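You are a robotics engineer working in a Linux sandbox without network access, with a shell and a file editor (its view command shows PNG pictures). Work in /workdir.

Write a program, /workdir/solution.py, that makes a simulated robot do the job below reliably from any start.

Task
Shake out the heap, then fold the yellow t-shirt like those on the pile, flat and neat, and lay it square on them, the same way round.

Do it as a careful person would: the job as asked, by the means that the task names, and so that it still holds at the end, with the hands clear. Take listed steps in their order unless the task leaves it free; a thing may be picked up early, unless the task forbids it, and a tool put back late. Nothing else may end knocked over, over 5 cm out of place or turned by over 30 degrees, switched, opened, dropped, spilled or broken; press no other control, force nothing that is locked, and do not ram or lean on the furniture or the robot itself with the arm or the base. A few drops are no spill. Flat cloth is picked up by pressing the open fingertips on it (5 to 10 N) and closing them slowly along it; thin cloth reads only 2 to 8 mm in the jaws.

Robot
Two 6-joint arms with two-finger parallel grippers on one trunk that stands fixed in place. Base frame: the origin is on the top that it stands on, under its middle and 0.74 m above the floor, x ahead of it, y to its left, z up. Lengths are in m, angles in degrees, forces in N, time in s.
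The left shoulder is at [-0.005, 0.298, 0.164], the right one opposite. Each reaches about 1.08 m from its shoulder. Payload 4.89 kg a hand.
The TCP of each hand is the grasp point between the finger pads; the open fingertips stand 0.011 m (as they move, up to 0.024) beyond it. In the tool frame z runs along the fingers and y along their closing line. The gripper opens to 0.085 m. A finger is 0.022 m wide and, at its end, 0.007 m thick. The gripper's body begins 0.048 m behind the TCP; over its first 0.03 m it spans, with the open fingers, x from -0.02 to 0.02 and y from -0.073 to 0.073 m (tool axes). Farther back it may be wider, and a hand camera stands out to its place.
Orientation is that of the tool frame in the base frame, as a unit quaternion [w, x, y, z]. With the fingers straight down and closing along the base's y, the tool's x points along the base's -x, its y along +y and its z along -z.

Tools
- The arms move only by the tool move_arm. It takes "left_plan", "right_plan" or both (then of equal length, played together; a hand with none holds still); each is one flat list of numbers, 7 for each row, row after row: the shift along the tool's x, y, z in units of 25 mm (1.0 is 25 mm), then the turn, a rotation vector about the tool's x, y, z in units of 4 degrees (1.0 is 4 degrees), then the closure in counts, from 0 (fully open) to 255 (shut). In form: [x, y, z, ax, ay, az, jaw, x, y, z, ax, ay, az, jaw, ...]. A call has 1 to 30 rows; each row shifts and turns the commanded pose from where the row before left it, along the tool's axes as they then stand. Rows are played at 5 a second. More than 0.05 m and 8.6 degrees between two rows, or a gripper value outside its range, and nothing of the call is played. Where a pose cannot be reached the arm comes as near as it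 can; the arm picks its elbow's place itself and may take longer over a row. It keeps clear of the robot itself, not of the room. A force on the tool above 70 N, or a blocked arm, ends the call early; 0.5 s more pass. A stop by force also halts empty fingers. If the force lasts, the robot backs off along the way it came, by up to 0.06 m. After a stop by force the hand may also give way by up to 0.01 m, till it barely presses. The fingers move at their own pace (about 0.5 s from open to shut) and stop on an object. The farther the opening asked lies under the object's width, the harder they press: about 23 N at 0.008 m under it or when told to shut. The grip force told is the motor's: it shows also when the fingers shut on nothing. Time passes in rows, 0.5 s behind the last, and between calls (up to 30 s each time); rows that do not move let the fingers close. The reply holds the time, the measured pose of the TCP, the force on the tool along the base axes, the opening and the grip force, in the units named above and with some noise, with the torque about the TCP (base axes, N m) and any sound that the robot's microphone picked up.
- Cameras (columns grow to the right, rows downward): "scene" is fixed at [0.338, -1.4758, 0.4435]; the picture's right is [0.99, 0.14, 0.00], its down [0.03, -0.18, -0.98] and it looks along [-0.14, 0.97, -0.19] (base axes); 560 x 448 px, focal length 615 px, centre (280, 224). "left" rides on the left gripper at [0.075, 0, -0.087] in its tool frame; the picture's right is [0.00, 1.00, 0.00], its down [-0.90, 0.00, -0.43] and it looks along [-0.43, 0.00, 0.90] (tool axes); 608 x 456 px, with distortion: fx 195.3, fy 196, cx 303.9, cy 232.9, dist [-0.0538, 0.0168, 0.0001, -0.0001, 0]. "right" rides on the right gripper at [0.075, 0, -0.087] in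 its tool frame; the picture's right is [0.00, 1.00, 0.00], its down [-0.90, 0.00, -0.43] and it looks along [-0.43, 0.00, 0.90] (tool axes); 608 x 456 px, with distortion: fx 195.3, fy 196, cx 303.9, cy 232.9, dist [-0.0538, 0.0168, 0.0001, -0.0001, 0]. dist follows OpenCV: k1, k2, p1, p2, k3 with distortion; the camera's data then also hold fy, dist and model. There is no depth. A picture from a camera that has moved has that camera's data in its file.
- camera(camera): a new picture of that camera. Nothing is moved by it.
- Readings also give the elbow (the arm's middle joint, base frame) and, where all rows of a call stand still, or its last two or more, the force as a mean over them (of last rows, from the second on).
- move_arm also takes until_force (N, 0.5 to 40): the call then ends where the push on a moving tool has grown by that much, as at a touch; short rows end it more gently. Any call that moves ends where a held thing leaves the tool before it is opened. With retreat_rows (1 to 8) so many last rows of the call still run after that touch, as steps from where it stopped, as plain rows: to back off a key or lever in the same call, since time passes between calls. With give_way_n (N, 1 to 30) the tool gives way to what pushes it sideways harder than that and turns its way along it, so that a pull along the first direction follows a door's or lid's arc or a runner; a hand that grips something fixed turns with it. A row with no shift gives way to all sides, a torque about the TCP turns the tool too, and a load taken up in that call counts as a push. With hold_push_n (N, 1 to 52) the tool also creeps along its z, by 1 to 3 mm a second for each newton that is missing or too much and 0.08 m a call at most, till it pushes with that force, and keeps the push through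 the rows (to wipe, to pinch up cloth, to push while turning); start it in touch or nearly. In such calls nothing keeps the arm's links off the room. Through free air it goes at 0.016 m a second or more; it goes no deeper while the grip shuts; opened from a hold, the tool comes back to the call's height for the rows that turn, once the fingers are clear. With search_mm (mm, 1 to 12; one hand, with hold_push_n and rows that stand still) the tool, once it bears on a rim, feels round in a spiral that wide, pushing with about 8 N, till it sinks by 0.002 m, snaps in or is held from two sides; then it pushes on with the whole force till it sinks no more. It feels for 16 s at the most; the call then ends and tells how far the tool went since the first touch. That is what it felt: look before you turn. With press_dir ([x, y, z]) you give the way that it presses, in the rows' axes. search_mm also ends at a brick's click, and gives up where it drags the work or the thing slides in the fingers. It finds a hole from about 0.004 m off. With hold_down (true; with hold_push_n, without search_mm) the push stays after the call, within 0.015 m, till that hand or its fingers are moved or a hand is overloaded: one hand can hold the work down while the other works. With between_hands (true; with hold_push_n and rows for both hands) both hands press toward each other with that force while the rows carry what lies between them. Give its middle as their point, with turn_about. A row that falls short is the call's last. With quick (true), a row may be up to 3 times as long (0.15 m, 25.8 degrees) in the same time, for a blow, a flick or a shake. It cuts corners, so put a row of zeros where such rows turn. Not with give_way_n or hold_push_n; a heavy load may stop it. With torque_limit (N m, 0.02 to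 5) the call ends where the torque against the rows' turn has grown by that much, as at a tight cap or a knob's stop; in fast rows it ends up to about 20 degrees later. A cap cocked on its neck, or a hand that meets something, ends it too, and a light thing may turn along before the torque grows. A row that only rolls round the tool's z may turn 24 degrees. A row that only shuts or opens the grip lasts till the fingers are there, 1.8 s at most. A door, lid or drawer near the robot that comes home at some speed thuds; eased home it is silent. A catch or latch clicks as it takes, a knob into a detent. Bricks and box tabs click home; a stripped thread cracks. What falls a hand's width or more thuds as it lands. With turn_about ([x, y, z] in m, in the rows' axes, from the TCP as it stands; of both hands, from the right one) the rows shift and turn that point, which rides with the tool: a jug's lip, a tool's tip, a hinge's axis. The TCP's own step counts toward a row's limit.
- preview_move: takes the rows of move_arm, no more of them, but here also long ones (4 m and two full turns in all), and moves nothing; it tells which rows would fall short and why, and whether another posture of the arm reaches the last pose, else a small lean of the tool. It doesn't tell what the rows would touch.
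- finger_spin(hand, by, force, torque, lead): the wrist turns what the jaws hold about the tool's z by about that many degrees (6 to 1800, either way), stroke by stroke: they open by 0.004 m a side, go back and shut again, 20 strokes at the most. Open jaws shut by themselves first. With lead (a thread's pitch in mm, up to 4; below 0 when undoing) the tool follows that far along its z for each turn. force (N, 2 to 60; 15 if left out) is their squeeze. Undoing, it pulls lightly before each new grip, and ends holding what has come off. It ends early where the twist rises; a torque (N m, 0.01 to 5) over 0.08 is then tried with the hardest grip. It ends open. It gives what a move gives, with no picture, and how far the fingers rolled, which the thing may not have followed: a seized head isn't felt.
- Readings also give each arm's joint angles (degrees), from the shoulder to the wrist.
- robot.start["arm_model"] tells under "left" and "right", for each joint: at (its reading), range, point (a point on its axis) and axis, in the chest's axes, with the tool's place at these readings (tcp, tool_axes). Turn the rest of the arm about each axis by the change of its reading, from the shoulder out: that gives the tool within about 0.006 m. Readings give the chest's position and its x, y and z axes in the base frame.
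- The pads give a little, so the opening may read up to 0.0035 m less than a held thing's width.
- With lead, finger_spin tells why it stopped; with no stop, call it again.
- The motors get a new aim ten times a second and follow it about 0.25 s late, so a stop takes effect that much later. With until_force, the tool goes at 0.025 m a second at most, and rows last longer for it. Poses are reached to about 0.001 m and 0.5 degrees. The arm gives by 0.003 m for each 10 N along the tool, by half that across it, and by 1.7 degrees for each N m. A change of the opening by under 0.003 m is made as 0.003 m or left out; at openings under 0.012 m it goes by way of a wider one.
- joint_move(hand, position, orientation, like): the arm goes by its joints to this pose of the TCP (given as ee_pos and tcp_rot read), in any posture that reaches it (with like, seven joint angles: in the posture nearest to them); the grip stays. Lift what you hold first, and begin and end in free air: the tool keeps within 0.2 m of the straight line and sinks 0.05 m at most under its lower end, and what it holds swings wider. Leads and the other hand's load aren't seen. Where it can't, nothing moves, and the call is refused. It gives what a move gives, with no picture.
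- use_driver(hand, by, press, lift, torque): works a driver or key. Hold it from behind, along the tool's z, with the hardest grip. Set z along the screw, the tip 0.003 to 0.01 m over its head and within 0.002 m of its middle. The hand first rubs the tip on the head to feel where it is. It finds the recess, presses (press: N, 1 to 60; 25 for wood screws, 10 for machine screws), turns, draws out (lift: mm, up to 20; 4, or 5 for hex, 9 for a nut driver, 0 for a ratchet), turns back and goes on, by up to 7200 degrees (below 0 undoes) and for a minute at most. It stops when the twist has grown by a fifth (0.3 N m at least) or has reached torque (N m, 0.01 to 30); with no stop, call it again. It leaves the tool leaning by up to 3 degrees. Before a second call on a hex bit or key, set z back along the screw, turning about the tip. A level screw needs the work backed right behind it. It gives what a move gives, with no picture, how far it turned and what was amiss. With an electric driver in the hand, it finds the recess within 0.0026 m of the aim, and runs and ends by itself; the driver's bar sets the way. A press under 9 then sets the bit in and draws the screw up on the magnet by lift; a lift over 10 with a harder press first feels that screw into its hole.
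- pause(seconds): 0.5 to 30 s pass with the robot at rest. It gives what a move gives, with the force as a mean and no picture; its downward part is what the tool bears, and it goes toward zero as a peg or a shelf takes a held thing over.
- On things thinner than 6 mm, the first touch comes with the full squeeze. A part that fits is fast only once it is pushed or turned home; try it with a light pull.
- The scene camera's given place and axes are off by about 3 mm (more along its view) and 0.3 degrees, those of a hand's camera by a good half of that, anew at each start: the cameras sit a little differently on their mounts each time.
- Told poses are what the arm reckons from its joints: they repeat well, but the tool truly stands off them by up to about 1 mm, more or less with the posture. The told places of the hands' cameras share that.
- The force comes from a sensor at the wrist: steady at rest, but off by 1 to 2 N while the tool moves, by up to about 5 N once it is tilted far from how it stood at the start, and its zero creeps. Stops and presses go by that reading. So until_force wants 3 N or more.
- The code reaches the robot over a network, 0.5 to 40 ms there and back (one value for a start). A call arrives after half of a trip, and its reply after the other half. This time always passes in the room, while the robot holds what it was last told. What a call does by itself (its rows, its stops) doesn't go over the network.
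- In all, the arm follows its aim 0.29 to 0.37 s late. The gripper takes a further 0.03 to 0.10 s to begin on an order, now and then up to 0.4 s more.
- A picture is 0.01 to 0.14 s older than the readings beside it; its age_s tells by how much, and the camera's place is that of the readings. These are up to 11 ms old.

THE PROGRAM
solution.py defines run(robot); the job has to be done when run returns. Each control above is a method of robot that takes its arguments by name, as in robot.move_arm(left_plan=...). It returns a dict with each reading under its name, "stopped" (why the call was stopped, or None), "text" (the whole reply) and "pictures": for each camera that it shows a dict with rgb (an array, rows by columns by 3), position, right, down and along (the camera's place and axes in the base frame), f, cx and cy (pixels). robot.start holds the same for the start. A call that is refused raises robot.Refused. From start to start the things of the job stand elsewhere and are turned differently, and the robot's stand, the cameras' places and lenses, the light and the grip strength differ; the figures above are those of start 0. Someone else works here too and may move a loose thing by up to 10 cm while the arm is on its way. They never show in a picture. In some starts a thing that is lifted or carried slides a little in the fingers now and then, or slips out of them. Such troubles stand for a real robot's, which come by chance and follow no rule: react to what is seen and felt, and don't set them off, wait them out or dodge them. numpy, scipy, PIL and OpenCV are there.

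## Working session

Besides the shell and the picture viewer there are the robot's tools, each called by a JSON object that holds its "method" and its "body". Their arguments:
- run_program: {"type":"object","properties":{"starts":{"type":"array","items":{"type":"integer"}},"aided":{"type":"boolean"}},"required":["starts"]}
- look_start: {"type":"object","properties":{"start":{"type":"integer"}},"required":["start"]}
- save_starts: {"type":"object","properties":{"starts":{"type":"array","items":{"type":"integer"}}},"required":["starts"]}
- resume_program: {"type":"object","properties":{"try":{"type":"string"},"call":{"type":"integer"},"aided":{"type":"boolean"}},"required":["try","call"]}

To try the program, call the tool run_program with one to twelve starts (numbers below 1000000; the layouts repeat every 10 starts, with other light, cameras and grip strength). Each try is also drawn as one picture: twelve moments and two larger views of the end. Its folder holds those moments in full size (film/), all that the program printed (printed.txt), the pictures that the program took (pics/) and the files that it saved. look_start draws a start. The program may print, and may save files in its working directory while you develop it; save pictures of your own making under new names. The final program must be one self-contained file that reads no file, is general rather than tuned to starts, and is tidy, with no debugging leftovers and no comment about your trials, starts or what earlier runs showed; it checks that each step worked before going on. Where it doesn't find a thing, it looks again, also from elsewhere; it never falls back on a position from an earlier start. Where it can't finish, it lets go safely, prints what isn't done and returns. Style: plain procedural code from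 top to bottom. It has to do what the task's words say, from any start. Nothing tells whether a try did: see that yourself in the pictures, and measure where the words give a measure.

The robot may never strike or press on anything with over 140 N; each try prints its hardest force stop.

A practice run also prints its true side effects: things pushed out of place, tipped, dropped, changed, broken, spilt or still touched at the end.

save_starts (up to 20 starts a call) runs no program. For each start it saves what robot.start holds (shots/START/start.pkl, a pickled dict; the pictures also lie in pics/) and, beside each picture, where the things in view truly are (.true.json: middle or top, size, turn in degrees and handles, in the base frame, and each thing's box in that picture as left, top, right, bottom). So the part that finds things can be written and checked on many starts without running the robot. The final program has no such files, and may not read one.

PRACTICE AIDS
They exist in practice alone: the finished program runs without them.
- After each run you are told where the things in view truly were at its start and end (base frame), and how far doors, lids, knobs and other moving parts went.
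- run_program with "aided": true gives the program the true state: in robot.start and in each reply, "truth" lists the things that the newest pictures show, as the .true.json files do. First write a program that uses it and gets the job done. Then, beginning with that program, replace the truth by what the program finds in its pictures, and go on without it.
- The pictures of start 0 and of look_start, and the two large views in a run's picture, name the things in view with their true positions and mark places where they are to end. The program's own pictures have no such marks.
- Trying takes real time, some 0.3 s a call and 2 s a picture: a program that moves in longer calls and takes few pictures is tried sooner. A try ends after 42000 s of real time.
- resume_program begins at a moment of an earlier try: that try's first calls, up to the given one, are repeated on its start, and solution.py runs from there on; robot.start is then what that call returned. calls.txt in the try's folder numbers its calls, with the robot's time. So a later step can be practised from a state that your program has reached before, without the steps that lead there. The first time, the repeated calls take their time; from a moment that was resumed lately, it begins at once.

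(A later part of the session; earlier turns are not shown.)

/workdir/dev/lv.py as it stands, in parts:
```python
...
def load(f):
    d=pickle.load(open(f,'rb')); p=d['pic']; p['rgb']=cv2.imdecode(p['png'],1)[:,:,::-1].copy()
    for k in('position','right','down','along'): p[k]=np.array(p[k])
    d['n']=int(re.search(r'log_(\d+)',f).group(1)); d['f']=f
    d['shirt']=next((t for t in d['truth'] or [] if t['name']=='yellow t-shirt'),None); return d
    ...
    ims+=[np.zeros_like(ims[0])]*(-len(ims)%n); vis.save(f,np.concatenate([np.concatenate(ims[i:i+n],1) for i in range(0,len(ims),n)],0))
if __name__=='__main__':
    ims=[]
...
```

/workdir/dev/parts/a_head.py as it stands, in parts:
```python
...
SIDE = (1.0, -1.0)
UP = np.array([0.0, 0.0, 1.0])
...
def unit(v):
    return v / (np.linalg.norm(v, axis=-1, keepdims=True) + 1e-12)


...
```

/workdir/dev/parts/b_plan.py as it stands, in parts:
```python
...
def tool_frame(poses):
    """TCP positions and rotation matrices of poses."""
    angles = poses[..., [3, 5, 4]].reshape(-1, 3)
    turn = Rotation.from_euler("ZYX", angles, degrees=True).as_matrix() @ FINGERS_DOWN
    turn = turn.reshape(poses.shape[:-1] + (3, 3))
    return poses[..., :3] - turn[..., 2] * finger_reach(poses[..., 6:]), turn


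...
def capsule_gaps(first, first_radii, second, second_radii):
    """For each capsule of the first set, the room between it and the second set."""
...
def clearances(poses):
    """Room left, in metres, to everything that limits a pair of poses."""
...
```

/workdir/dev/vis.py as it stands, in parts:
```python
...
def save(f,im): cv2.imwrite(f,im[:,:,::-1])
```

{"method": "run_program", "body": {"starts": [36,37,38,39,40,41], "aided": true}}

```text
start 36: the program ran to its end; ended at 39 s after 1176 calls; force stops 0; side effects: none; picture: runs/008_start36/film.png
truly, at the start (base frame, m): yellow t-shirt middle [0.137, -0.201, 0.03], its own corners (two of the hem, then the upper outer ends) [[0.145, -0.272, 0.002], [0.139, -0.217, 0.001], [0.239, -0.165, 0.001], [0.062, -0.261, 0.001]], the middle of its top edge [0.164, -0.114, 0.004], 20% lying open
truly, at the end (base frame, m): yellow t-shirt middle [0.137, -0.201, 0.03], its own corners (two of the hem, then the upper outer ends) [[0.145, -0.272, 0.002], [0.139, -0.217, 0.001], [0.239, -0.165, 0.001], [0.062, -0.261, 0.001]], the middle of its top edge [0.164, -0.114, 0.004], 20% lying open; folded yellow t-shirt middle [0.123, 0.204, 0.031], turned -93.0 degrees; folded yellow t-shirt middle [0.121, 0.205, 0.01], turned -96.0 degrees
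1.0265207290649414 right hand would fall short: row 6, 7, 8, 9, 10, 11, 12, 13, 14, 15, 16, 17, 18, 19, 20, 21, 22, 23, 24, 25, 26 (row 6: the arm would meet the robot's body; short by 0.041 m and 8.0 degrees; no clear posture reaches the last pose from here; it does with the tool turned by [-15.0, 18.0, -18.0] degrees about the base axes)
1.5482840538024902 right hand would fall short: row 19, 20, 21, 22, 23, 24, 25, 26 (row 19: the arm would meet the robot's body; short by 0.006 m and 1.0 degrees; no clear posture reaches the last pose from here; it does with the tool turned by [12.0, 6.0, 7.0] degrees about the base axes)
2.169292449951172 every row is in reach
3.008652448654175 right hand would fall short: row 6, 7, 8, 9, 10, 11, 12, 13, 14, 15, 16, 17, 18, 19, 20, 21, 22, 23, 24, 25, 26 (row 6: the arm would meet the robot's body; short by 0.042 m and 5.0 degrees; no clear posture reaches the last pose from here; it does with the tool turned by [8.0, 9.0, 9.0] degrees about the base axes)
3.5460972785949707 right hand would fall short: row 13, 14, 15, 16, 17, 18, 19, 20, 21, 22, 23, 24, 25, 26 (row 13: the arm would meet the other arm; short by 0.004 m and 4.0 degrees; no clear posture reaches the last pose from here; it does with the tool turned by [17.0, 9.0, -23.0] degrees about the base axes)
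1175

start 37: the program ran to its end; ended at 52 s after 1124 calls; force stops 0; side effects: none; picture: runs/008_start37/film.png
truly, at the start (base frame, m): yellow t-shirt middle [0.137, -0.201, 0.03], its own corners (two of the hem, then the upper outer ends) [[0.145, -0.272, 0.002], [0.139, -0.217, 0.001], [0.239, -0.165, 0.001], [0.062, -0.261, 0.001]], the middle of its top edge [0.164, -0.114, 0.004], 20% lying open
truly, at the end (base frame, m): yellow t-shirt middle [0.137, -0.201, 0.03], its own corners (two of the hem, then the upper outer ends) [[0.145, -0.272, 0.002], [0.139, -0.217, 0.001], [0.239, -0.165, 0.001], [0.062, -0.261, 0.001]], the middle of its top edge [0.164, -0.114, 0.004], 20% lying open; folded yellow t-shirt middle [0.122, 0.216, 0.031], turned -76.0 degrees; folded yellow t-shirt middle [0.12, 0.225, 0.01], turned -78.0 degrees
0.48298096656799316 every row is in reach
0.933403730392456 every row is in reach
1.470545768737793 right hand would fall short: row 22, 23, 24, 25, 26 (row 22: the arm would meet the robot's body; short by 0.007 m and 1.0 degrees; no clear posture reaches the last pose from here)
1.8103082180023193 every row is in reach
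2.4864251613616943 right hand would fall short: row 15, 16, 17, 18, 19, 20, 21, 22, 23, 24, 25, 26 (row 15: the arm would meet the other arm; short by 0.003 m and 1.0 degrees; no clear posture reaches the last pose from here; it does with the tool turned by [15.0, 0.0, 3.0] degrees about the base axes)
1123

start 38: the program ran to its end; ended at 37 s after 1285 calls; force stops 0; side effects: none; picture: runs/008_start38/film.png
truly, at the start (base frame, m): yellow t-shirt middle [0.137, -0.201, 0.03], its own corners (two of the hem, then the upper outer ends) [[0.145, -0.272, 0.002], [0.139, -0.217, 0.001], [0.239, -0.165, 0.001], [0.062, -0.261, 0.001]], the middle of its top edge [0.164, -0.114, 0.004], 20% lying open
truly, at the end (base frame, m): yellow t-shirt middle [0.137, -0.201, 0.03], its own corners (two of the hem, then the upper outer ends) [[0.145, -0.272, 0.002], [0.139, -0.217, 0.001], [0.239, -0.165, 0.001], [0.062, -0.261, 0.001]], the middle of its top edge [0.164, -0.114, 0.004], 20% lying open; folded yellow t-shirt middle [0.148, 0.191, 0.031], turned -111.0 degrees; folded yellow t-shirt middle [0.146, 0.198, 0.01], turned -114.0 degrees
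0.7148764133453369 left hand would fall short: row 12, 13, 14, 15, 16, 17, 18, 19, 20, 21, 22, 23, 24, 25, 26 (row 12: the arm would meet the other arm; short by 0.005 m and 1.0 degrees; no clear posture reaches the last pose from here)
1.4275214672088623 left hand would fall short: row 9, 10, 11, 12, 13, 14, 15, 16, 17, 18, 19, 20, 21, 22, 23, 24, 25, 26 (row 9: the arm would meet the other arm; short by 0.004 m and 2.0 degrees; no clear posture reaches the last pose from here)
2.3193774223327637 left hand would fall short: row 9, 10, 11, 12, 13, 14, 15, 16, 17, 18, 19, 20, 21, 22, 23, 24, 25, 26 (row 9: the arm would meet the robot's body; short by 0.005 m and 1.0 degrees; no clear posture reaches the last pose from here)
2.740974187850952 left hand would fall short: row 24, 25, 26 (row 24: the arm would meet the robot's body; short by 0.003 m and 0.0 degrees; no clear posture reaches the last pose from here; it does with the tool turned by [-6.0, 13.0, -4.0] degrees about the base axes)
3.336913585662842 left hand would fall short: row 19, 20, 21, 22, 23, 24, 25, 26 (row 19: the arm would meet the other arm; short by 0.003 m and 2.0 degrees; no clear posture reaches the last pose from here; it does with the tool turned by [-29.0, 7.0, 3.0] degrees about the base axes)
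1284

start 39: the program ran to its end; ended at 56 s after 1011 calls; force stops 0; side effects: none; picture: runs/008_start39/film.png
truly, at the start (base frame, m): yellow t-shirt middle [0.137, -0.201, 0.03], its own corners (two of the hem, then the upper outer ends) [[0.145, -0.272, 0.002], [0.139, -0.217, 0.001], [0.239, -0.165, 0.001], [0.062, -0.261, 0.001]], the middle of its top edge [0.164, -0.114, 0.004], 20% lying open
truly, at the end (base frame, m): yellow t-shirt middle [0.137, -0.201, 0.03], its own corners (two of the hem, then the upper outer ends) [[0.145, -0.272, 0.002], [0.139, -0.217, 0.001], [0.239, -0.165, 0.001], [0.062, -0.261, 0.001]], the middle of its top edge [0.164, -0.114, 0.004], 20% lying open; folded yellow t-shirt middle [0.117, 0.197, 0.031], turned -72.0 degrees; folded yellow t-shirt middle [0.115, 0.204, 0.01], turned -75.0 degrees
0.5553758144378662 every row is in reach
1.2576014995574951 left hand would fall short: row 11, 12, 13, 14, 15, 16, 17, 18, 19, 20, 21, 22, 23, 24, 25, 26 (row 11: the arm would meet the robot's body; short by 0.003 m and 1.0 degrees; no clear posture reaches the last pose from here; it does with the tool turned by [-3.0, -6.0, -13.0] degrees about the base axes)
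1.7859618663787842 left hand would fall short: row 22, 23, 24, 25, 26 (row 22: the arm would meet the other arm; short by 0.006 m and 1.0 degrees; no clear posture reaches the last pose from here; it does with the tool turned by [6.0, -10.0, -10.0] degrees about the base axes)
2.4587278366088867 left hand would fall short: row 12, 13, 14, 15, 16, 17, 18, 19, 20, 21, 22, 23, 24, 25, 26 (row 12: the arm would meet the robot's body; short by 0.005 m and 1.0 degrees; no clear posture reaches the last pose from here)
2.871849775314331 every row is in reach
1010

start 40: the program ran to its end; ended at 38 s after 1166 calls; force stops 0; side effects: none; picture: runs/008_start40/film.png
truly, at the start (base frame, m): yellow t-shirt middle [0.166, -0.209, 0.03], its own corners (two of the hem, then the upper outer ends) [[0.203, -0.225, 0.001], [0.151, -0.228, 0.001], [0.053, -0.229, 0.001], [0.206, -0.15, 0.001]], the middle of its top edge [0.147, -0.223, 0.046], 20% lying open
truly, at the end (base frame, m): yellow t-shirt middle [0.166, -0.209, 0.03], its own corners (two of the hem, then the upper outer ends) [[0.203, -0.225, 0.001], [0.151, -0.228, 0.001], [0.053, -0.229, 0.001], [0.206, -0.15, 0.001]], the middle of its top edge [0.147, -0.223, 0.046], 20% lying open; folded yellow t-shirt middle [0.151, 0.176, 0.031], turned -105.0 degrees; folded yellow t-shirt middle [0.149, 0.179, 0.01], turned -107.0 degrees
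0.5085468292236328 every row is in reach
0.9512898921966553 right hand would fall short: row 23, 24, 25, 26 (row 23: the arm would meet the robot's body; short by 0.005 m and 2.0 degrees; no clear posture reaches the last pose from here; it does with the tool turned by [-13.0, 6.0, 3.0] degrees about the base axes)
1.5167880058288574 right hand would fall short: row 15, 16, 17, 18, 19, 20, 21, 22, 23, 24, 25, 26 (row 15: the arm would meet the robot's body; short by 0.006 m and 2.0 degrees; no clear posture reaches the last pose from here; it does with the tool turned by [11.0, -1.0, 10.0] degrees about the base axes)
2.090891122817993 right hand would fall short: row 18, 19, 20, 21, 22, 23, 24, 25, 26 (row 18: the arm would meet the robot's body; short by 0.003 m and 3.0 degrees; no clear posture reaches the last pose from here; it does with the tool turned by [1.0, -7.0, 13.0] degrees about the base axes)
3.0187034606933594 right hand would fall short: row 6, 7, 8, 9, 10, 11, 12, 13, 14, 15, 16, 17, 18, 19, 20, 21, 22, 23, 24, 25, 26 (row 6: the arm would meet the robot's body; short by 0.01 m and 4.0 degrees; no clear posture reaches the last pose from here)
1165

start 41: the program ran to its end; ended at 40 s after 958 calls; force stops 0; side effects: none; picture: runs/008_start41/film.png
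truly, at the start (base frame, m): yellow t-shirt middle [0.166, -0.209, 0.03], its own corners (two of the hem, then the upper outer ends) [[0.203, -0.225, 0.001], [0.151, -0.228, 0.001], [0.053, -0.229, 0.001], [0.206, -0.15, 0.001]], the middle of its top edge [0.147, -0.223, 0.046], 20% lying open
truly, at the end (base frame, m): yellow t-shirt middle [0.166, -0.209, 0.03], its own corners (two of the hem, then the upper outer ends) [[0.203, -0.225, 0.001], [0.151, -0.228, 0.001], [0.053, -0.229, 0.001], [0.206, -0.15, 0.001]], the middle of its top edge [0.147, -0.223, 0.046], 20% lying open; folded yellow t-shirt middle [0.109, 0.188, 0.031], turned -93.0 degrees; folded yellow t-shirt middle [0.108, 0.189, 0.01], turned -95.0 degrees
0.5344586372375488 every row is in reach
0.9307262897491455 every row is in reach
1.4487972259521484 every row is in reach
2.005000352859497 left hand would fall short: row 19, 20, 21, 22, 23, 24, 25, 26 (row 19: the arm would meet the robot's body; short by 0.004 m and 1.0 degrees; no clear posture reaches the last pose from here)
2.712610960006714 right hand would fall short: row 23, 24, 25, 26 (row 23: the arm would meet the other arm; short by 0.004 m and 0.0 degrees; another posture of the arm reaches the last pose)
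957
```

```bash
cd /workdir/dev; cat ex.py; cat > pr.py <<'EOF'
import pickle,re,numpy as np
np.set_printoptions(precision=3,suppress=True,linewidth=200)
def data():
    B=[];OK=[]
    for s in range(36,42):
        for path,text in pickle.load(open('/workdir/runs/008_start%d/probe.pkl'%s,'rb')):
            m=[(int(a),h,w,float(d),float(g)) for h,a,w,d,g in re.findall(r'(left|right) hand would fall short: [^(]*\(row (\d+): ([^;]*); short by ([\d.]+) m and ([\d.]+)',text)]
            if not m:
                if 'in reach' in text: OK+=[(s,p) for p in path[5::4]]
                continue
            r,h,w,d,g=min(m)
            if r>7:
                OK+=[(s,p) for p in path[5:max(r-3,5):4]]
                st=np.linalg.norm((path[r-1]-path[r-2])[int(h=='right'),:3]); B.append((s,h,w,path[r-1],path[r-2],d,st))
    return B,OK
EOF
cat > p1.py <<'EOF'
from ex import *
from pr import *
import collections
B,OK=data(); print(len(B),len(OK)); 
names=[h+n for h in 'LR' for n in ('far','near','radius','sing','spin','mast','own','wall','table')]+['b%d'%i for i in range(1,10)]
G=collections.defaultdict(list)
for s,h,w,p,q,d,st in B:
    c=clearances(q); G[s,h,w[:40],names[c.argmin()]].append(c.min())
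for k in sorted(G):
    if len(G[k])>4: print(k,len(G[k]),np.percentile(G[k],[5,25,50,75,95]))
EOF
python p1.py
```

```text
import sys; sys.path.insert(0,'/workdir/dev')
import mock
from mock import Mock, Cloth, rend, sheet, os, pickle
from multiprocessing import Pool
import glob, time
exec(''.join(open(f).read() for f in sorted(glob.glob('/workdir/dev/parts/[a-y]_*.py'))))
np.set_printoptions(precision=3,suppress=True,linewidth=200)
def setup(seed=0,flat=None,free=False,**kw):
    cl=Cloth(**kw)
    if flat: cl.flat(*flat)
    m=Mock(seed,cl,'keep' if flat else None)
    if free: m.say=lambda *a:0; m.free=True
    begin(m); return m,cl
4079 22921
(36, 'right', 'joint 3 at its end (1 is at the shoulder', 'Rfar') 10 [-0.008 -0.008 -0.007 -0.005 -0.004]
(36, 'right', 'the arm would meet the other arm', 'Rmast') 20 [-0.027 -0.012  0.002  0.012  0.026]
(36, 'right', 'the arm would meet the other arm', 'b1') 84 [0.008 0.016 0.023 0.028 0.033]
(36, 'right', 'the arm would meet the other arm', 'b2') 196 [-0.019 -0.009  0.004  0.02   0.033]
(36, 'right', 'the arm would meet the other arm', 'b3') 77 [-0.009  0.004  0.013  0.02   0.028]
(36, 'right', "the arm would meet the robot's body", 'Rmast') 348 [-0.012  0.001  0.016  0.028  0.042]
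(36, 'right', "the arm would meet the robot's body", 'b1') 10 [0.025 0.028 0.031 0.035 0.05 ]
(37, 'right', 'joint 6 at its end (1 is at the shoulder', 'Rspin') 44 [-0.01  -0.008 -0.005 -0.004 -0.002]
(37, 'right', 'the arm would meet the other arm', 'Rmast') 22 [-0.029 -0.01  -0.004  0.003  0.014]
(37, 'right', 'the arm would meet the other arm', 'b1') 166 [0.005 0.011 0.017 0.024 0.032]
(37, 'right', 'the arm would meet the other arm', 'b2') 119 [-0.016 -0.008  0.004  0.016  0.028]
(37, 'right', "the arm would meet the robot's body", 'Rmast') 364 [-0.022  0.001  0.017  0.026  0.042]
(37, 'right', "the arm would meet the robot's body", 'Rspin') 9 [-0.001  0.005  0.007  0.03   0.043]
(37, 'right', "the arm would meet the robot's body", 'b1') 15 [0.012 0.017 0.033 0.041 0.051]
(38, 'left', 'the arm would meet the other arm', 'b5') 10 [0.008 0.016 0.021 0.023 0.028]
(38, 'left', 'the arm would meet the other arm', 'b7') 247 [-0.018 -0.008  0.005  0.016  0.028]
(38, 'left', 'the arm would meet the other arm', 'b9') 117 [0.015 0.02  0.024 0.03  0.035]
(38, 'left', "the arm would meet the robot's body", 'Lmast') 379 [-0.013  0.002  0.007  0.011  0.017]
(38, 'left', "the arm would meet the robot's body", 'b7') 16 [0.016 0.029 0.034 0.038 0.048]
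(38, 'left', "the arm would meet the robot's body", 'b9') 12 [0.02  0.029 0.032 0.034 0.041]
(39, 'left', 'joint 6 at its end (1 is at the shoulder', 'Lspin') 30 [-0.011 -0.006 -0.005 -0.004 -0.001]
(39, 'left', "the arm can't take that pose from this p", 'Lradius') 70 [-0.007 -0.004 -0.003 -0.001  0.001]
(39, 'left', 'the arm would meet the other arm', 'b7') 18 [-0.006  0.011  0.024  0.038  0.044]
(39, 'left', "the arm would meet the robot's body", 'Lmast') 185 [-0.003  0.009  0.019  0.028  0.035]
(39, 'left', "the arm would meet the robot's body", 'Lnear') 117 [0.018 0.024 0.027 0.029 0.032]
(39, 'left', "the arm would meet the robot's body", 'Lown') 132 [0.013 0.021 0.029 0.036 0.051]
(39, 'left', "the arm would meet the robot's body", 'Lradius') 53 [0.002 0.006 0.015 0.023 0.031]
(39, 'left', "the arm would meet the robot's body", 'Lspin') 9 [-0.496  0.004  0.014  0.029  0.046]
(40, 'right', 'joint 6 at its end (1 is at the shoulder', 'Rspin') 12 [-0.014 -0.009 -0.005 -0.005 -0.004]
(40, 'right', "the arm can't take that pose from this p", 'Rradius') 8 [-0.004 -0.004 -0.003 -0.002  0.   ]
(40, 'right', 'the arm would meet the other arm', 'b2') 6 [-0.007 -0.006 -0.005  0.021  0.031]
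(40, 'right', "the arm would meet the robot's body", 'Rmast') 181 [-0.021 -0.01  -0.002  0.007  0.018]
(40, 'right', "the arm would meet the robot's body", 'Rnear') 216 [0.019 0.023 0.026 0.027 0.032]
(40, 'right', "the arm would meet the robot's body", 'Rown') 213 [0.016 0.02  0.028 0.036 0.05 ]
(40, 'right', "the arm would meet the robot's body", 'Rradius') 34 [0.002 0.008 0.016 0.021 0.039]
(40, 'right', "the arm would meet the robot's body", 'Rspin') 9 [-0.001  0.004  0.014  0.024  0.03 ]
(41, 'left', 'the arm would meet the other arm', 'b5') 8 [-0.007 -0.001  0.003  0.008  0.016]
(41, 'left', 'the arm would meet the other arm', 'b7') 33 [-0.03  -0.014 -0.008 -0.001  0.014]
(41, 'left', 'the arm would meet the other arm', 'b9') 6 [-0.051 -0.041 -0.01   0.002  0.007]
(41, 'left', "the arm would meet the robot's body", 'Lmast') 31 [-0.022 -0.     0.014  0.021  0.034]
(41, 'left', "the arm would meet the robot's body", 'Lnear') 75 [0.018 0.022 0.025 0.028 0.031]
(41, 'left', "the arm would meet the robot's body", 'Lown') 83 [0.013 0.018 0.024 0.032 0.043]
(41, 'left', "the arm would meet the robot's body", 'Lradius') 16 [0.001 0.006 0.018 0.022 0.029]
(41, 'left', "the arm would meet the robot's body", 'Rmast') 7 [-0.003  0.008  0.016  0.021  0.026]
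(41, 'right', 'joint 3 at its end (1 is at the shoulder', 'Rfar') 17 [-0.009 -0.009 -0.006 -0.004 -0.001]
(41, 'right', 'joint 3 at its end (1 is at the shoulder', 'Rwall') 6 [-0.048 -0.03  -0.021 -0.015 -0.009]
(41, 'right', 'the arm would meet the other arm', 'b1') 21 [0.012 0.017 0.019 0.023 0.03 ]
(41, 'right', 'the arm would meet the other arm', 'b2') 26 [-0.022 -0.014 -0.01   0.     0.028]
(41, 'right', 'the arm would meet the other arm', 'b6') 6 [-0.018 -0.016 -0.012 -0.004  0.003]
(41, 'right', 'the arm would meet the other arm', 'b7') 22 [-0.035 -0.013 -0.009  0.005  0.031]
(41, 'right', 'the arm would meet the other arm', 'b9') 9 [-0.042 -0.027 -0.01  -0.005  0.001]
(41, 'right', "the arm would meet the robot's body", 'Rmast') 71 [-0.025 -0.008  0.004  0.019  0.03 ]
(41, 'right', "the arm would meet the robot's body", 'Rnear') 11 [0.019 0.021 0.022 0.023 0.027]
```

```bash
cd /workdir/dev; cat > p2.py <<'EOF'
from ex import *
from pr import *
import sys
B,OK=data(); rng=np.random.default_rng(0)
B=[b for b in B if 'meet' in b[2]]
def edge(b):
    s,h,w,p,q,d,st=b; return q+(p-q)*np.clip(1-d/max(st,1e-4),-0.5,0.7)
PB=np.array([edge(b) for b in B]); other=np.array(['other' in b[2] for b in B]); who=np.array([b[1]=='right' for b in B])
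PO=np.array([p for s,p in OK]); c=clearances(PO).min(-1); PO=PO[c<0.045]; PO=PO[rng.permutation(len(PO))[:4000]]
def frames(hand,poses):
    tcp, turn = tool_frame(poses); x, y, z = turn[..., 0], turn[..., 1], turn[..., 2]
    base = np.array([0.06, 0.42 * SIDE[hand], 0.164]) + 0 * tcp; wrist = tcp - 0.242 * z; out = wrist - base
    radius = np.hypot(out[..., 0], out[..., 1]); pan = np.arctan2(out[..., 1], out[..., 0]) + SIDE[hand] * np.arcsin(np.minimum(0.134 / radius, 1))
    inward = SIDE[hand] * np.stack([np.sin(pan), -np.cos(pan), 0 * pan], -1); back = -unit(SIDE[hand] * np.cross(inward, z)); knuckle = wrist + 0.1 * back
    fe = knuckle - 0.134 * inward; span = np.linalg.norm(fe - base, axis=-1, keepdims=True); way = (fe - base) / span
    along = (0.425 ** 2 - 0.392 ** 2 + span ** 2) / (2 * span); elbow = base + way * along + np.sqrt(np.maximum(0.425 ** 2 - along ** 2, 0)) * SIDE[hand] * np.cross(inward, way)
    return dict(tcp=tcp,x=x,y=y,z=z,base=base,wrist=wrist,i=inward,b=back,kn=knuckle,fe=fe,el=elbow,gap=poses[...,6:],span=span[...,0])
P0=dict(r0=.075,b0=-.16,b1=.02,r1=.075,s0=.038,s1=.158,r2=.065,u=.138,r3=.07,e0=.027,e1=.147,r4=.053,f=.007,r5=.055,w0=-.013,w1=.127,r6=.055,k0=.02,k1=0,r7=.055,g0=-.02,g1=.115,
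        r8=.035,cx0=.075,cz0=.095,cx1=.05,cz1=.12,r9=.035,fz0=.06,fw=.02,r10=.025,tz0=.06,tz1=-.01,tw=.005,margin=.0)
M0=np.array([[-0.01,-0.02,0.1,-0.19,-0.02,0.9,0.016],[0,0.01,0,0,0.01,0.03,0.042],[-0.07,0,0.115,0.015,0,0.115,0.035],[-0.01,-0.06,0.115,-0.01,0.06,0.115,0.02]])
names=list(P0); x0=np.r_[list(P0.values()),M0.ravel()]
def links(F,p):
    sp=(p['fw']+0.4*F['gap'])*F['y']; i=F['i']; t=F['tcp']; z=F['z']; tp=(p['tw']+0.5*F['gap'])*F['y']
    L=[(F['base']+p['b0']*UP,F['base']+p['b1']*UP),(F['base']+p['s0']*i,F['base']+p['s1']*i),(F['base']+p['u']*i,F['el']+p['u']*i),(F['el']+p['e1']*i,F['el']+p['e0']*i),
       (F['el']+p['f']*i,F['fe']+p['f']*i),(F['fe']+p['w0']*i,F['fe']+p['w1']*i),(F['kn']+p['k0']*F['b'],F['wrist']+p['k1']*F['b']),(F['wrist']+p['g0']*z,t-p['g1']*z),
       (t+p['cx0']*F['x']-p['cz0']*z,t+p['cx1']*F['x']-p['cz1']*z),(t-p['fz0']*z+sp,t-p['fz0']*z-sp),(t-p['tz1']*z+tp,t-p['tz1']*z-tp)]
    return np.stack([np.stack(l,-2) for l in L],-3)
def rooms(x,FF):
    p=dict(zip(names,x)); M=x[len(names):].reshape(-1,7); R=np.array([p['r%d'%k] for k in range(11)]); A=[links(F,p) for F in FF]
    mast=[capsule_gaps(a[...,2:,:,:],R[2:],M[:,:6].reshape(-1,2,3),M[:,6]).min(-1) for a in A]
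    own=[np.minimum(capsule_gaps(a[...,5:,:,:],R[5:],a[...,:3,:,:],R[:3]).min(-1)+p['margin'],F['span']-0.10) for a,F in zip(A,FF)]
    btw=capsule_gaps(A[0],R,A[1],R).min(-1)+p['margin']
    return mast,own,btw
FB=[frames(h,PB[:,h]) for h in(0,1)]; FO=[frames(h,PO[:,h]) for h in(0,1)]
def parts(x):
    m,o,b=rooms(x,FB); mm=np.where(who,m[1],m[0]); oo=np.where(who,o[1],o[0]); e=np.where(other,b,np.minimum(mm,oo))
    m,o,b=rooms(x,FO); return e,np.min([*m,*o,b],0),np.where(other,0,np.where(mm<oo,1,2))
def res(x):
    e,k,_=parts(x); return np.r_[e,np.minimum(k,0),(x-x0)*0.15]
if __name__=='__main__':
    r=optimize.least_squares(res,x0,loss='soft_l1',f_scale=0.003,diff_step=None,x_scale=0.01,max_nfev=25,verbose=0); x=r.x; np.save('fit.npy',x)
    print({n:round(float(v),3) for n,v in zip(names,x)}); print(x[len(names):].reshape(-1,7))
    e,k,g=parts(x)
    for j,n in enumerate(('other','mast','own')): print(n,(g==j).sum(),np.percentile(e[g==j],[1,5,25,50,75,95,99]))
    print('ok',np.percentile(k,[0.1,1,5]))
EOF
time python p2.py
```

```text
Still running in the background as job /tmp/bash_jobs.1000/c38041208574 (pid 5229).
```

```bash
cd /workdir/dev; sed -n 330,420p cloth.py; cat stage.py; sed -n 38,125p mock.py
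```

```text
                v=X[b]-X[a]
                v=v*max(0.6-SL[k]*rsqrt(dot(v,v)+1e-12),0.0)
                X[a]+=v
                X[b]-=v
            pins((it+1.0)/steps)
        for i in range(N):
            v=X[i]-P[i]
            X[i]=P[i]+v*min(1.0,VMAX*rsqrt(dot(v,v)+1e-20))
        contacts(1.0,MUC)
        ground()
        k=0
        while g_worst>0.0 and k<6:
            contacts(0.7,0.0)
            ground()
            k+=1
        m=0.0
        c0=0.0
        for i in range(N):
            V[i]=X[i]-P[i]
            v=X[i]-XN[i]
            c0+=v
            v=v-g_shift
            m=max(m,v*v)
        g_shift=c0/N
        g_since+=1
        g_age+=1
        if m.x+m.y+m.z>MN2 or g_since>30:
            g_since=0
            g_shift=0.0
            c0=0.0
            for i in range(N):
                c0+=X[i]-XB[i]
            c0=c0/N
            m=0.0
            f=min(g_age/HOR,1.0)
            for i in range(N):
                v=X[i]-XB[i]-c0-DV[i]*f
                m=max(m,dot(v,v))
            if m>MB2:
                broad()
            narrow()
    STAT[0]=g_nc
    STAT[1]=g_nee
    STAT[2]=g_nvt
    STAT[3]=g_broads
    STAT[4]=g_narrows

def crossings():
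    for e in range(NE):
        LO[e]=min(X[EA[e]],X[EB[e]])
        HI[e]=max(X[EA[e]],X[EB[e]])
    cnt=0
    for t in range(NT):
        a=TA[t]
        b=TB[t]
        c=TC[t]
        lo=min(min(X[a],X[b]),X[c])
        hi=max(max(X[a],X[b]),X[c])
        for e in range(NE):
            w=max(max(lo-HI[e],LO[e]-hi),0.0)
            if dot(w,w)<1e-12:
                i=EA[e]
                j=EB[e]
                if i!=a and i!=b and i!=c and j!=a and j!=b and j!=c:
                    u=X[b]-X[a]
                    v=X[c]-X[a]
                    n=cross(u,v)
                    d0=dot(X[i]-X[a],n)
                    d1=dot(X[j]-X[a],n)
                    if d0*d1<0.0:
                        w=X[i]+(X[j]-X[i])*(d0/(d0-d1))-X[a]
                        s=dot(w,cross(v,n))/dot(n,n)
                        r=dot(w,cross(n,u))/dot(n,n)
                        if min(min(s,r),1.0-s-r)>0.0:
                            cnt+=1
                            STAT[6]=t
                            STAT[7]=e
    STAT[5]=cnt
'''
class Cloth:
    def __init__(s,h=0.016,dt=0.0005,D=0.002,B=1.2e-5,mut=0.5,muc=0.4,mup=0.45,kwarp=600.,kbias=25.,damp=0.8,drag=1.5,T=HALF,reps=2,kcomp=6.):
        V,F,side,bd=mesh(h,T); s.uv=V[:,:2]; s.sd=V[:,2]; s.F=F; s.side=side; s.dt=dt; s.D=D; N=s.N=len(V); s.m=m=0.08/N; s.T=T
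        E={}
        for t,f in enumerate(F):
            for k in range(3): E.setdefault(tuple(sorted((f[k],f[(k+1)%3]))),[]).append((t,f[(k+2)%3]))
        rs=np.random.RandomState(0); keys=list(E); keys=[keys[i] for i in rs.permutation(len(keys))]; s.E=np.array(keys)
        e=dict(N=N,NE=len(keys),NT=len(F),HS=32768,MAXP=400000,MAXC=80000)
        def f4(n,a=None):
            x=aligned((n,4),np.float32)
            if a is not None: x[:,:np.shape(a)[1]]=a
            return x
"""stage.py: runs from a synthetic diagonal lay on"""
from full import *
def diag(a):
    seed,up,mirror=a; IMS.clear(); STATES.clear(); state.clear(); out=io.StringIO(); t=time.time()
    with contextlib.redirect_stdout(out):
        kw=params(seed); cl=Cloth(**kw); cl.flat(0.42,-0.1,90+(37 if mirror else -37)+(180 if mirror else 0),up); m=Mock(seed,cl,'keep'); print('CASE',a,kw,np.round(m.pile,3))
        try:
            begin(m); draw_pattern(); find_pile(); sh=find_shirt((0.42,-0.1)); T=m.truth()['own_corners']; C=np.array(T)[:,:2]
            r=C[np.argmin(C[:,1])]; l=C[np.argmax(C[:,1])]; p,inw=end_grip(sh,r)
            take(sh,[{1:[pose_at(p,0,nearest_way(inw,90),gap=0.06)]}],[ON_CLOTH]); G['spread_between_ends'](sh,l)
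            G['run'](m) if False else rest(m)
        except Exception: traceback.print_exc(file=out)
        print('  end t=%.0f awake %.0f cpu %.0f'%(m.t,m.awake,time.time()-t))
    pickle.dump((list(IMS),list(STATES),m.pile,kw),open('/tmp/stage_%d.pkl'%seed,'wb')); print(out.getvalue(),flush=True); return list(IMS)
def rest(m):
    for i in range(4):
        shirt=find_shirt((0.41,-0.11)); pose=next_spreading_step(shirt)
        if pose is not None: break
    else: return
    shirt=fold(shirt,pose); packet=neat_packet(shirt); find_pile(); G["draw_onto_pile"](shirt,packet); p,b=packet_on_pile(packet); print(b,overhang(b),state["pile"]); G["shift_on_pile"](p,b); p,b=packet_on_pile(packet); print(b,overhang(b))
def no(*a): raise Exception('shake_out')
if __name__=='__main__':
    G['shake_out']=no
    R=Pool(2).map(diag,[(int(s),1 if int(s)%2 else -1,int(s)//2%2) for s in sys.argv[1:]],1); n=8
    sheet('/tmp/a.png',sum([r+[r[0]*0]*(-len(r)%n) for r in R if r],[]),n,0.4)
    a=np.array([c[1]+(c[2]-c[1])*TT for c in A]); p=np.array([c[1] for c in B]); d=np.array([c[2] for c in B])-p
    w=a[:,:,None]-p; t=np.clip((w*d).sum(-1)/(d*d).sum(-1),0,1); D=np.linalg.norm(w-t[...,None]*d,axis=-1).min(1)-np.array([c[3] for c in A])[:,None]-np.array([c[3] for c in B]); i,j=np.unravel_index(D.argmin(),D.shape)
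    return D[i,j],A[i][0],B[j][0]
class Hand:
    def __init__(s,h):
        s.h=h; s.q=MD[h][2].copy(); s.p,s.R=fk(h,s.q)[:2]; s.f1=[s.p.copy(),s.R.copy()]; s.f2=[s.p.copy(),s.R.copy()]; s.cmd=[s.p.copy(),s.R.copy()]; s.gap=s.want=0.085; s.drop(); s.F=np.zeros(3)
    def drop(s): s.tri=[]; s.w=[]; s.loc=[]; s.fing=[]; s.goal=[]; s.armed=set(); s.shut=False; s.nl={1:0,-1:0}
    def targets(s):
        if not s.tri: return np.zeros((0,3))
        f=np.array(s.fing)[:,None]; return s.p+(np.array(s.loc)+np.abs(f)*[0,0,tip(s.gap)]+f*[0,s.gap/2,0])@s.R.T
class Refused(Exception): pass
def heap(cl,seed):
    f='/tmp/heap_%d_%d.npy'%(cl.N,seed)
    if not os.path.exists(f):
        rs=np.random.RandomState(seed); cl.flat(0.3,0,0,rs.choice([1,-1]))
        for rep in range(2):
            t=[]
            while not len(t): _,t,w=cl.cast(cl.X[rs.randint(cl.N)]+[0.002,0.001,1],np.array([0,0,-1.]))
            t,w=t[:2],w[:2]; p=(cl.X[cl.F[t]]*w[...,None]).sum(1)
            for d,T in [((0,0,0.42),1.0)]+[((*rs.randn(2)*0.035,-0.085),0.25) for _ in range(4)]:
                for i in range(int(T/0.02)): q=p+np.array(d)*0.02/T; cl.step(0.02,(t,w,p,q)); p=q
            cl.step(0.8)
        np.save(f,cl.X-np.r_[cl.X[:,:2].mean(0),0])
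    return np.load(f)
class Mock:
    Refused=Refused; free=False
    def __init__(s,seed=0,cl=None,state=None,slip=0.0,**kw):
        s.rs=rs=np.random.RandomState(seed); s.cl=cl=cl or Cloth(**kw); s.H={h:Hand(h) for h in HANDS}; s.t=0.; s.awake=0.; s.film=[]; s.filming=0; s.warn={}; s.slip=slip; s.nextfilm=0; s.view=None
        s.pile=(rs.uniform(0.09,0.155),rs.uniform(0.17,0.21),rs.uniform(-21,21))
        if state is None: cl.set(heap(cl,seed)@rotm(np.array([0,0,rs.uniform(0,6.3)])).T+[rs.uniform(0.14,0.19),rs.uniform(-0.21,-0.18),0])
        elif not isinstance(state,str): cl.set(state)
        cl.pile(*s.pile); s.camerr={h:(rs.randn(3)*0.001,rotm(rs.randn(3)*0.002)) for h in HANDS}; s.cast=np.exp(rs.randn(3)*0.05+rs.randn()*0.12)
        s.start=s.reply(); s.start['arm_model']=AM; s.start['pictures']={h:s.picture(h) for h in HANDS}
    def say(s,k,v):
        if k not in s.warn or s.t-s.warn[k]>5: print('      !! t=%.1f'%s.t,k,v)
        s.warn[k]=s.t
    def reply(s,stopped=None):
        r={'stopped':stopped,'text':'clock','clock':round(s.t,1),'pictures':{}}
        for h,H in s.H.items():
            q=Rot.from_matrix(H.R).as_quat(); r[h+'_ee_pos']=np.round(H.p,4).tolist(); r[h+'_tcp_rot']=[q[3],*q[:3]]
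            r[h+'_opening']=round(max(0.002,0.0009*(H.nl[1]+H.nl[-1])) if H.shut and H.tri else H.gap,4); r[h+'_grip_force']=20. if H.want<0.002 else 0.; r[h+'_contact_force']=np.round(H.F,1).tolist()
            r[h+'_joint angles']=np.insert(H.q,2,0).round(1).tolist()
        return r
    def support(s,p):
        x,y,a=s.pile; c,n=np.cos(np.radians(a)),np.sin(np.radians(a)); d=p[:2]-[x,y]
        return 0.042 if abs(d@[c,n])<0.105 and abs(d@[-n,c])<0.086 else 0.0
    def grip(s,H,dt):
        cl=s.cl; x,y,z=H.R.T; cl_up=None
        if H.want>H.gap+0.002 and H.tri:
            H.drop(); cl.still=0; near=np.linalg.norm(cl.X-H.p,axis=1)<0.09; O=[o for o in s.H.values() if o.tri]
            for _ in range(25): cl.V[near]=0; cl.step(cl.dt,(O[0].tri,O[0].w,O[0].targets(),O[0].targets()) if O else None)
            cl.V[near]=0
        if H.want>H.gap: H.gap=min(H.want,H.gap+0.17*dt); H.armed=set(); H.shut=False; return
        if H.shut or H.want>=H.gap: return
        if (H.p+z*tip(H.gap))[2]<cl.X[:,2].max()+0.01 and np.abs(cl.X-H.p).max(1).min()<0.07:
            for sg in(1,-1):
                for ox in(-0.007,0.007):
                    if (sg,ox) in H.armed: continue
                    o=H.p+z*tip(H.gap)+y*sg*H.gap/2+x*ox; t,k,w=cl.cast(o,np.array([0,0,-1.])); m=(t>-0.045)&(t<0.012+0.002*len(t))
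                    if m.any() and t[m].min()<0.002:
                        H.armed.add((sg,ox)); H.nl[sg]=max(H.nl[sg],m.sum())
                        for i,(a,b,c) in enumerate(zip(t[m],k[m],w[m])): H.tri.append(b); H.w.append(c); H.fing.append(sg); H.loc.append(np.array([ox,0,0])+H.R.T@[0,0,-a]); H.goal.append(np.array([ox,0,0])+H.R.T@[0,0,min(-a,-t[m].max()+(m.sum()-1-i)*cl.D*1.1)])
        H.loc=[a+(b-a)*0.25 for a,b in zip(H.loc,H.goal)]
        n=max(H.nl.values()); stop=max(H.want,min(0.03,2*n*cl.D*0.9)); H.gap=max(min(stop,H.gap),H.gap-0.17*dt)
        L=(cl.X-H.p)@H.R; cl.e['ACC'][(np.abs(L[:,0])<0.025)&(np.abs(L[:,1])<H.gap/2+0.002)&(np.abs(L[:,2])<0.04),:3]=z*cl.g*8*bool(H.tri)+[0,0,cl.g]
        if H.gap<=stop+1e-6 and H.want<0.003:
            H.shut=True
            for ox in(-0.007,0.007):
                for dz in(0.006,0.012,0.02):
                    loc=np.array([ox,0,tip(H.gap)-dz]); t,k,w=cl.cast(H.p+H.R@loc,y)
                    for a,b,c in zip(t,k,w):
                        if abs(a)<H.gap/2+0.005: H.tri.append(b); H.w.append(c); H.fing.append(0); H.loc.append(loc+[0,a,0])
    def tick(s,dt=0.02):
        cl=s.cl; old=[]; moving=False; cl.e['ACC'][:,:3]=[0,0,cl.g]
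        for H in s.H.values():
            a=H.targets(); k=1-np.exp(-dt/0.1); p0=H.p.copy(); g0=H.gap
            for f,g in((H.f1,H.cmd),(H.f2,H.f1)): f[0]=f[0]+(g[0]-f[0])*k; f[1]=f[1]@rotm(rotv(f[1].T@g[1])*k)
            H.p,H.R=H.f2[0].copy(),H.f2[1]; H.F=np.zeros(3); z=H.R[:,2]; pen=0
            for sg in(1,-1):
                o=H.p+z*tip(H.gap)+H.R[:,1]*sg*(H.gap/2+0.003); o[2]-=abs(H.R[2,0])*0.011; fl=s.support(o)
                if o[2]<fl+0.03 and not H.tri: fl+=0.0009*len(cl.cast(o,np.array([0,0,-1.]))[0])
                pen=max(pen,fl-o[2])
            if pen>0: H.p[2]+=pen; H.F[2]=pen*3300
            if H.F[2]>45: s.say('press '+H.h,H.F[2].round())
            s.grip(H,dt); b=H.targets()
            if len(a)!=len(b): a=np.r_[a[:len(b)],b[len(a):]]
            old.append((a,b)); moving|=bool(H.tri) and (np.abs(a-b).max()>2e-5 or g0!=H.gap)
            if H.shut and H.tri and s.slip and H.p[2]>0.08 and s.rs.rand()<s.slip*dt: print('      (slip %s t=%.1f)'%(H.h,s.t)); H.drop(); H.shut=True; H.gap=0; old[-1]=(a[:0],b[:0]); s.lost=True; moving=True
```

```bash
cd /workdir/dev; cat /tmp/bash_jobs.1000/c38041208574/stdout /tmp/bash_jobs.1000/c38041208574/stderr; sed -n 420,470p cloth.py; cat full.py | head -30
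```

```text
            return x
        def f1(a): x=aligned((len(a),),np.float32); x[:]=a; return x
        def i1(a): x=aligned((len(a),),np.int32); x[:]=a; return x
        for k in 'X P V XB XN VN ACC DV'.split(): e[k]=f4(N)
        e['R0']=f4(N,V*[1,1,D/2]); d=s.uv[s.E[:,0]]-s.uv[s.E[:,1]]; L=np.linalg.norm(d,axis=1)
        ks=np.where((np.abs(d).min(1)<0.2*L)|np.array([k in bd for k in keys]),kwarp,kbias)
        e.update(EA=i1(s.E[:,0]),EB=i1(s.E[:,1]),EL=f1(L),EK=f1(1/(2+m/(ks*dt*dt))),LO=f4(len(L)),ED=f4(len(L)),EI=f1(np.zeros(len(L))),HI=f4(len(L)),NEXT=i1(np.zeros(len(L))),HEAD=i1(np.zeros(32768)))
        st=(ks==kwarp).nonzero()[0][::-1]; e.update(REPS=reps,NS=len(st),SA=i1(s.E[st,0]),SB=i1(s.E[st,1]),SL=f1(0.6*L[st]*1.003))
        BI=[];BK=[];BS=[]; cot=lambda a,b:(a@b)/abs(a[0]*b[1]-a[1]*b[0]); bdamp=4.0
        for k in keys:
            for sd in(1,-1):
                o=[v for t,v in E[k] if side[t]==sd]
                if len(o)!=2: continue
                x0,x1,x2,x3=s.uv[[k[0],k[1],o[0],o[1]]]; e0=x1-x0
                c01,c02,c03,c04=cot(e0,x2-x0),cot(e0,x3-x0),cot(-e0,x2-x1),cot(-e0,x3-x1)
                K=np.array([c03+c04,c01+c02,-c01-c03,-c02-c04]); A=(abs(e0[0]*(x2-x0)[1]-e0[1]*(x2-x0)[0])+abs(e0[0]*(x3-x0)[1]-e0[1]*(x3-x0)[0]))/2
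                BI.append((k[0],k[1],o[0],o[1])); BK.append(K); BS.append(1/((1+bdamp)*K@K+m/(B/A*dt*dt)))
        BI=np.array(BI); e.update(NB=len(BI),BK=f4(len(BI),BK),BS=f1(BS),BDAMP=bdamp,**{'B%d'%i:i1(BI[:,i]) for i in range(4)})
        e.update(TA=i1(F[:,0]),TB=i1(F[:,1]),TC=i1(F[:,2]),G1=f4(len(F)),G2=f4(len(F)),TN=f4(len(F)),STAT=i1(np.zeros(8)))
        for k in 'EE1 EE2 VT1 VT2'.split(): e[k]=i1(np.zeros(400000))
        for k in 'C0 C1 C2 C3'.split(): e[k]=i1(np.zeros(80000))
        e.update(CW4=f4(80000),CN=f4(80000),CD=f1(np.zeros(80000)),CI=f1(np.zeros(80000))); e['CW']=e['CW4'].reshape(-1)
        for k in 'PW PT0 PT1 PF'.split(): e[k]=f4(400)
        for k in 'PA PB PC'.split(): e[k]=i1(np.zeros(400))
        RN=D+0.0012; RB=RN+0.003; s.br=0.028
        e.update(KCOMP=1/(2+m/(kcomp*dt*dt)),D=D,HD=D/2,RN=RN,RN2=RN*RN,RB=RB,RB2=RB*RB,MN2=0.0018**2,MB2=0.005**2,HOR=0.03/dt,ICELL=1/(1.25*h+RB),PAR=(0.1*h*h)**2,MUT=mut,MUC=muc,MUP=mup,BR=s.br,BR2=s.br**2,PINMAX=0.001,
                 DAMP=1-damp*dt,DRAG1=drag*dt,DRAG2=1.5,VMAX=1.3*dt,UP=f4(1,[[0,0,1]]),BOX=f4(4,[[9,9,0],[1,0,0],[0,1,0],[0,0,0]]))
        s.e=e; s.j=Jit(SRC,e)
        s.X=e['X'][:,:3]; s.V=e['V'][:,:3]; s.g=-9.81*dt*dt; e['ACC'][:,2]=s.g; s.dirty=1; s.still=0
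    def set(s,X): s.X[:]=X; s.V[:]=0; s.dirty=1; s.still=0
    def flat(s,x,y,yaw=0,up=1):
        c,n=np.cos(np.radians(yaw)),np.sin(np.radians(yaw)); a=0.2-s.uv[:,1]; b=s.uv[:,0]*up
        s.set(np.c_[x+a*c-b*n,y+a*n+b*c,s.D*(1.05+0.51*s.sd*up)])
    def pile(s,x,y,yaw,size=(0.21,0.172,0.042)):
        c,n=np.cos(np.radians(yaw)),np.sin(np.radians(yaw)); s.e['BOX'][:,:3]=[[x,y,0],[c,n,0],[-n,c,0],[size[0]/2-s.br,size[1]/2-s.br,size[2]+s.D/2-s.br]]
    def step(s,T,pins=None):
        """pins: (tri ids, weights, from, to). Returns the mean force on each pin."""
        e=s.e; n=0
        if pins is not None and len(pins[0]):
            t,w,a,b=pins; n=len(t); e['PA'][:n],e['PB'][:n],e['PC'][:n]=s.F[t].T; e['PW'][:n,:3]=w; e['PT0'][:n,:3]=a; e['PT1'][:n,:3]=b
        k=int(round(T/s.dt)); s.j('frame',k,n,s.dirty); s.dirty=0
        return -e['PF'][:n,:3]*s.m/s.dt**2/k
    def cast(s,o,d):
        """All hits of a line: (t, tri, weights)."""
        A=s.X[s.F].astype(float); u=A[:,1]-A[:,0]; v=A[:,2]-A[:,0]; p=np.cross(d,v); det=(u*p).sum(1); det[np.abs(det)<1e-12]=1e-12
        w=o-A[:,0]; a=(w*p).sum(1)/det; q=np.cross(w,u); b=q@d/det; t=(v*q).sum(1)/det
        k=np.nonzero((a>=0)&(b>=0)&(a+b<=1))[0]; k=k[np.argsort(t[k])]
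        return t[k],k,np.c_[1-a[k]-b[k],a[k],b[k]]
    def crossings(s): s.j('crossings'); return int(s.e['STAT'][5])
    def near(s,u,v,sd=1): return int(np.argmin(np.hypot(s.uv[:,0]-u,s.uv[:,1]-v)+(s.sd==-sd)))
"""full.py seed... : whole runs in the offline sim, one picture row each"""
from ex import *
import functools, io, contextlib, traceback
import ex; G=vars(ex)
def traced(name,after=None):
    f=G[name]
    def g(*a,**k):
        t=time.time()
        try: r=f(*a,**k)
        except Trouble as e: print('  %.1f %s TROUBLE %s'%(state['robot'].t,name,e)) if name!='choose' else 0; raise
        if after: after(r,a,time.time()-t)
        return r
    G[name]=g
def shot(name):
    def after(r,a,dt):
        m=state['robot']; m.wait(0.3); im=m.shot(rend.top(0.33,-0.02,1250)); cv2.putText(im,'%s %.0f x%d'%(name,m.t,m.cl.crossings()),(5,30),0,0.9,(0,0,0),2); IMS.append(im); print('  %.1f (awake %.1f) %s'%(m.t,m.awake,name)); STATES.append((name,m.cl.X.copy()))
    return after
IMS=[]; STATES=[]
for n in('draw_out','spread_between_ends','lay_sideways','fold_over','draw_onto_pile','shift_on_pile'): traced(n,shot(n))
traced('recognise',lambda r,a,dt:print('     fit',r[0],'%.1f mm'%(r[1]*1000),'red',len(a[0]['red'])))
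traced('measure',lambda r,a,dt:print('     box',{k:np.round(v,3).tolist() for k,v in r.items()}))
traced('plan',lambda r,a,dt:PL.append((round(r[1],3),round(r[2]))))
PL=[]
def chosen(r,a,dt):
    if len(a[1])>1: print('     plan',PL,'%.1fs'%dt)
    PL.clear()
traced('choose',chosen); traced('travel',lambda r,a,dt:PL.clear())
def params(seed):
    rs=np.random.RandomState(seed+99); return dict(h=0.016,dt=0.001,B=rs.choice([1.5e-6,3e-6,5e-6]))
def one(seed):
```

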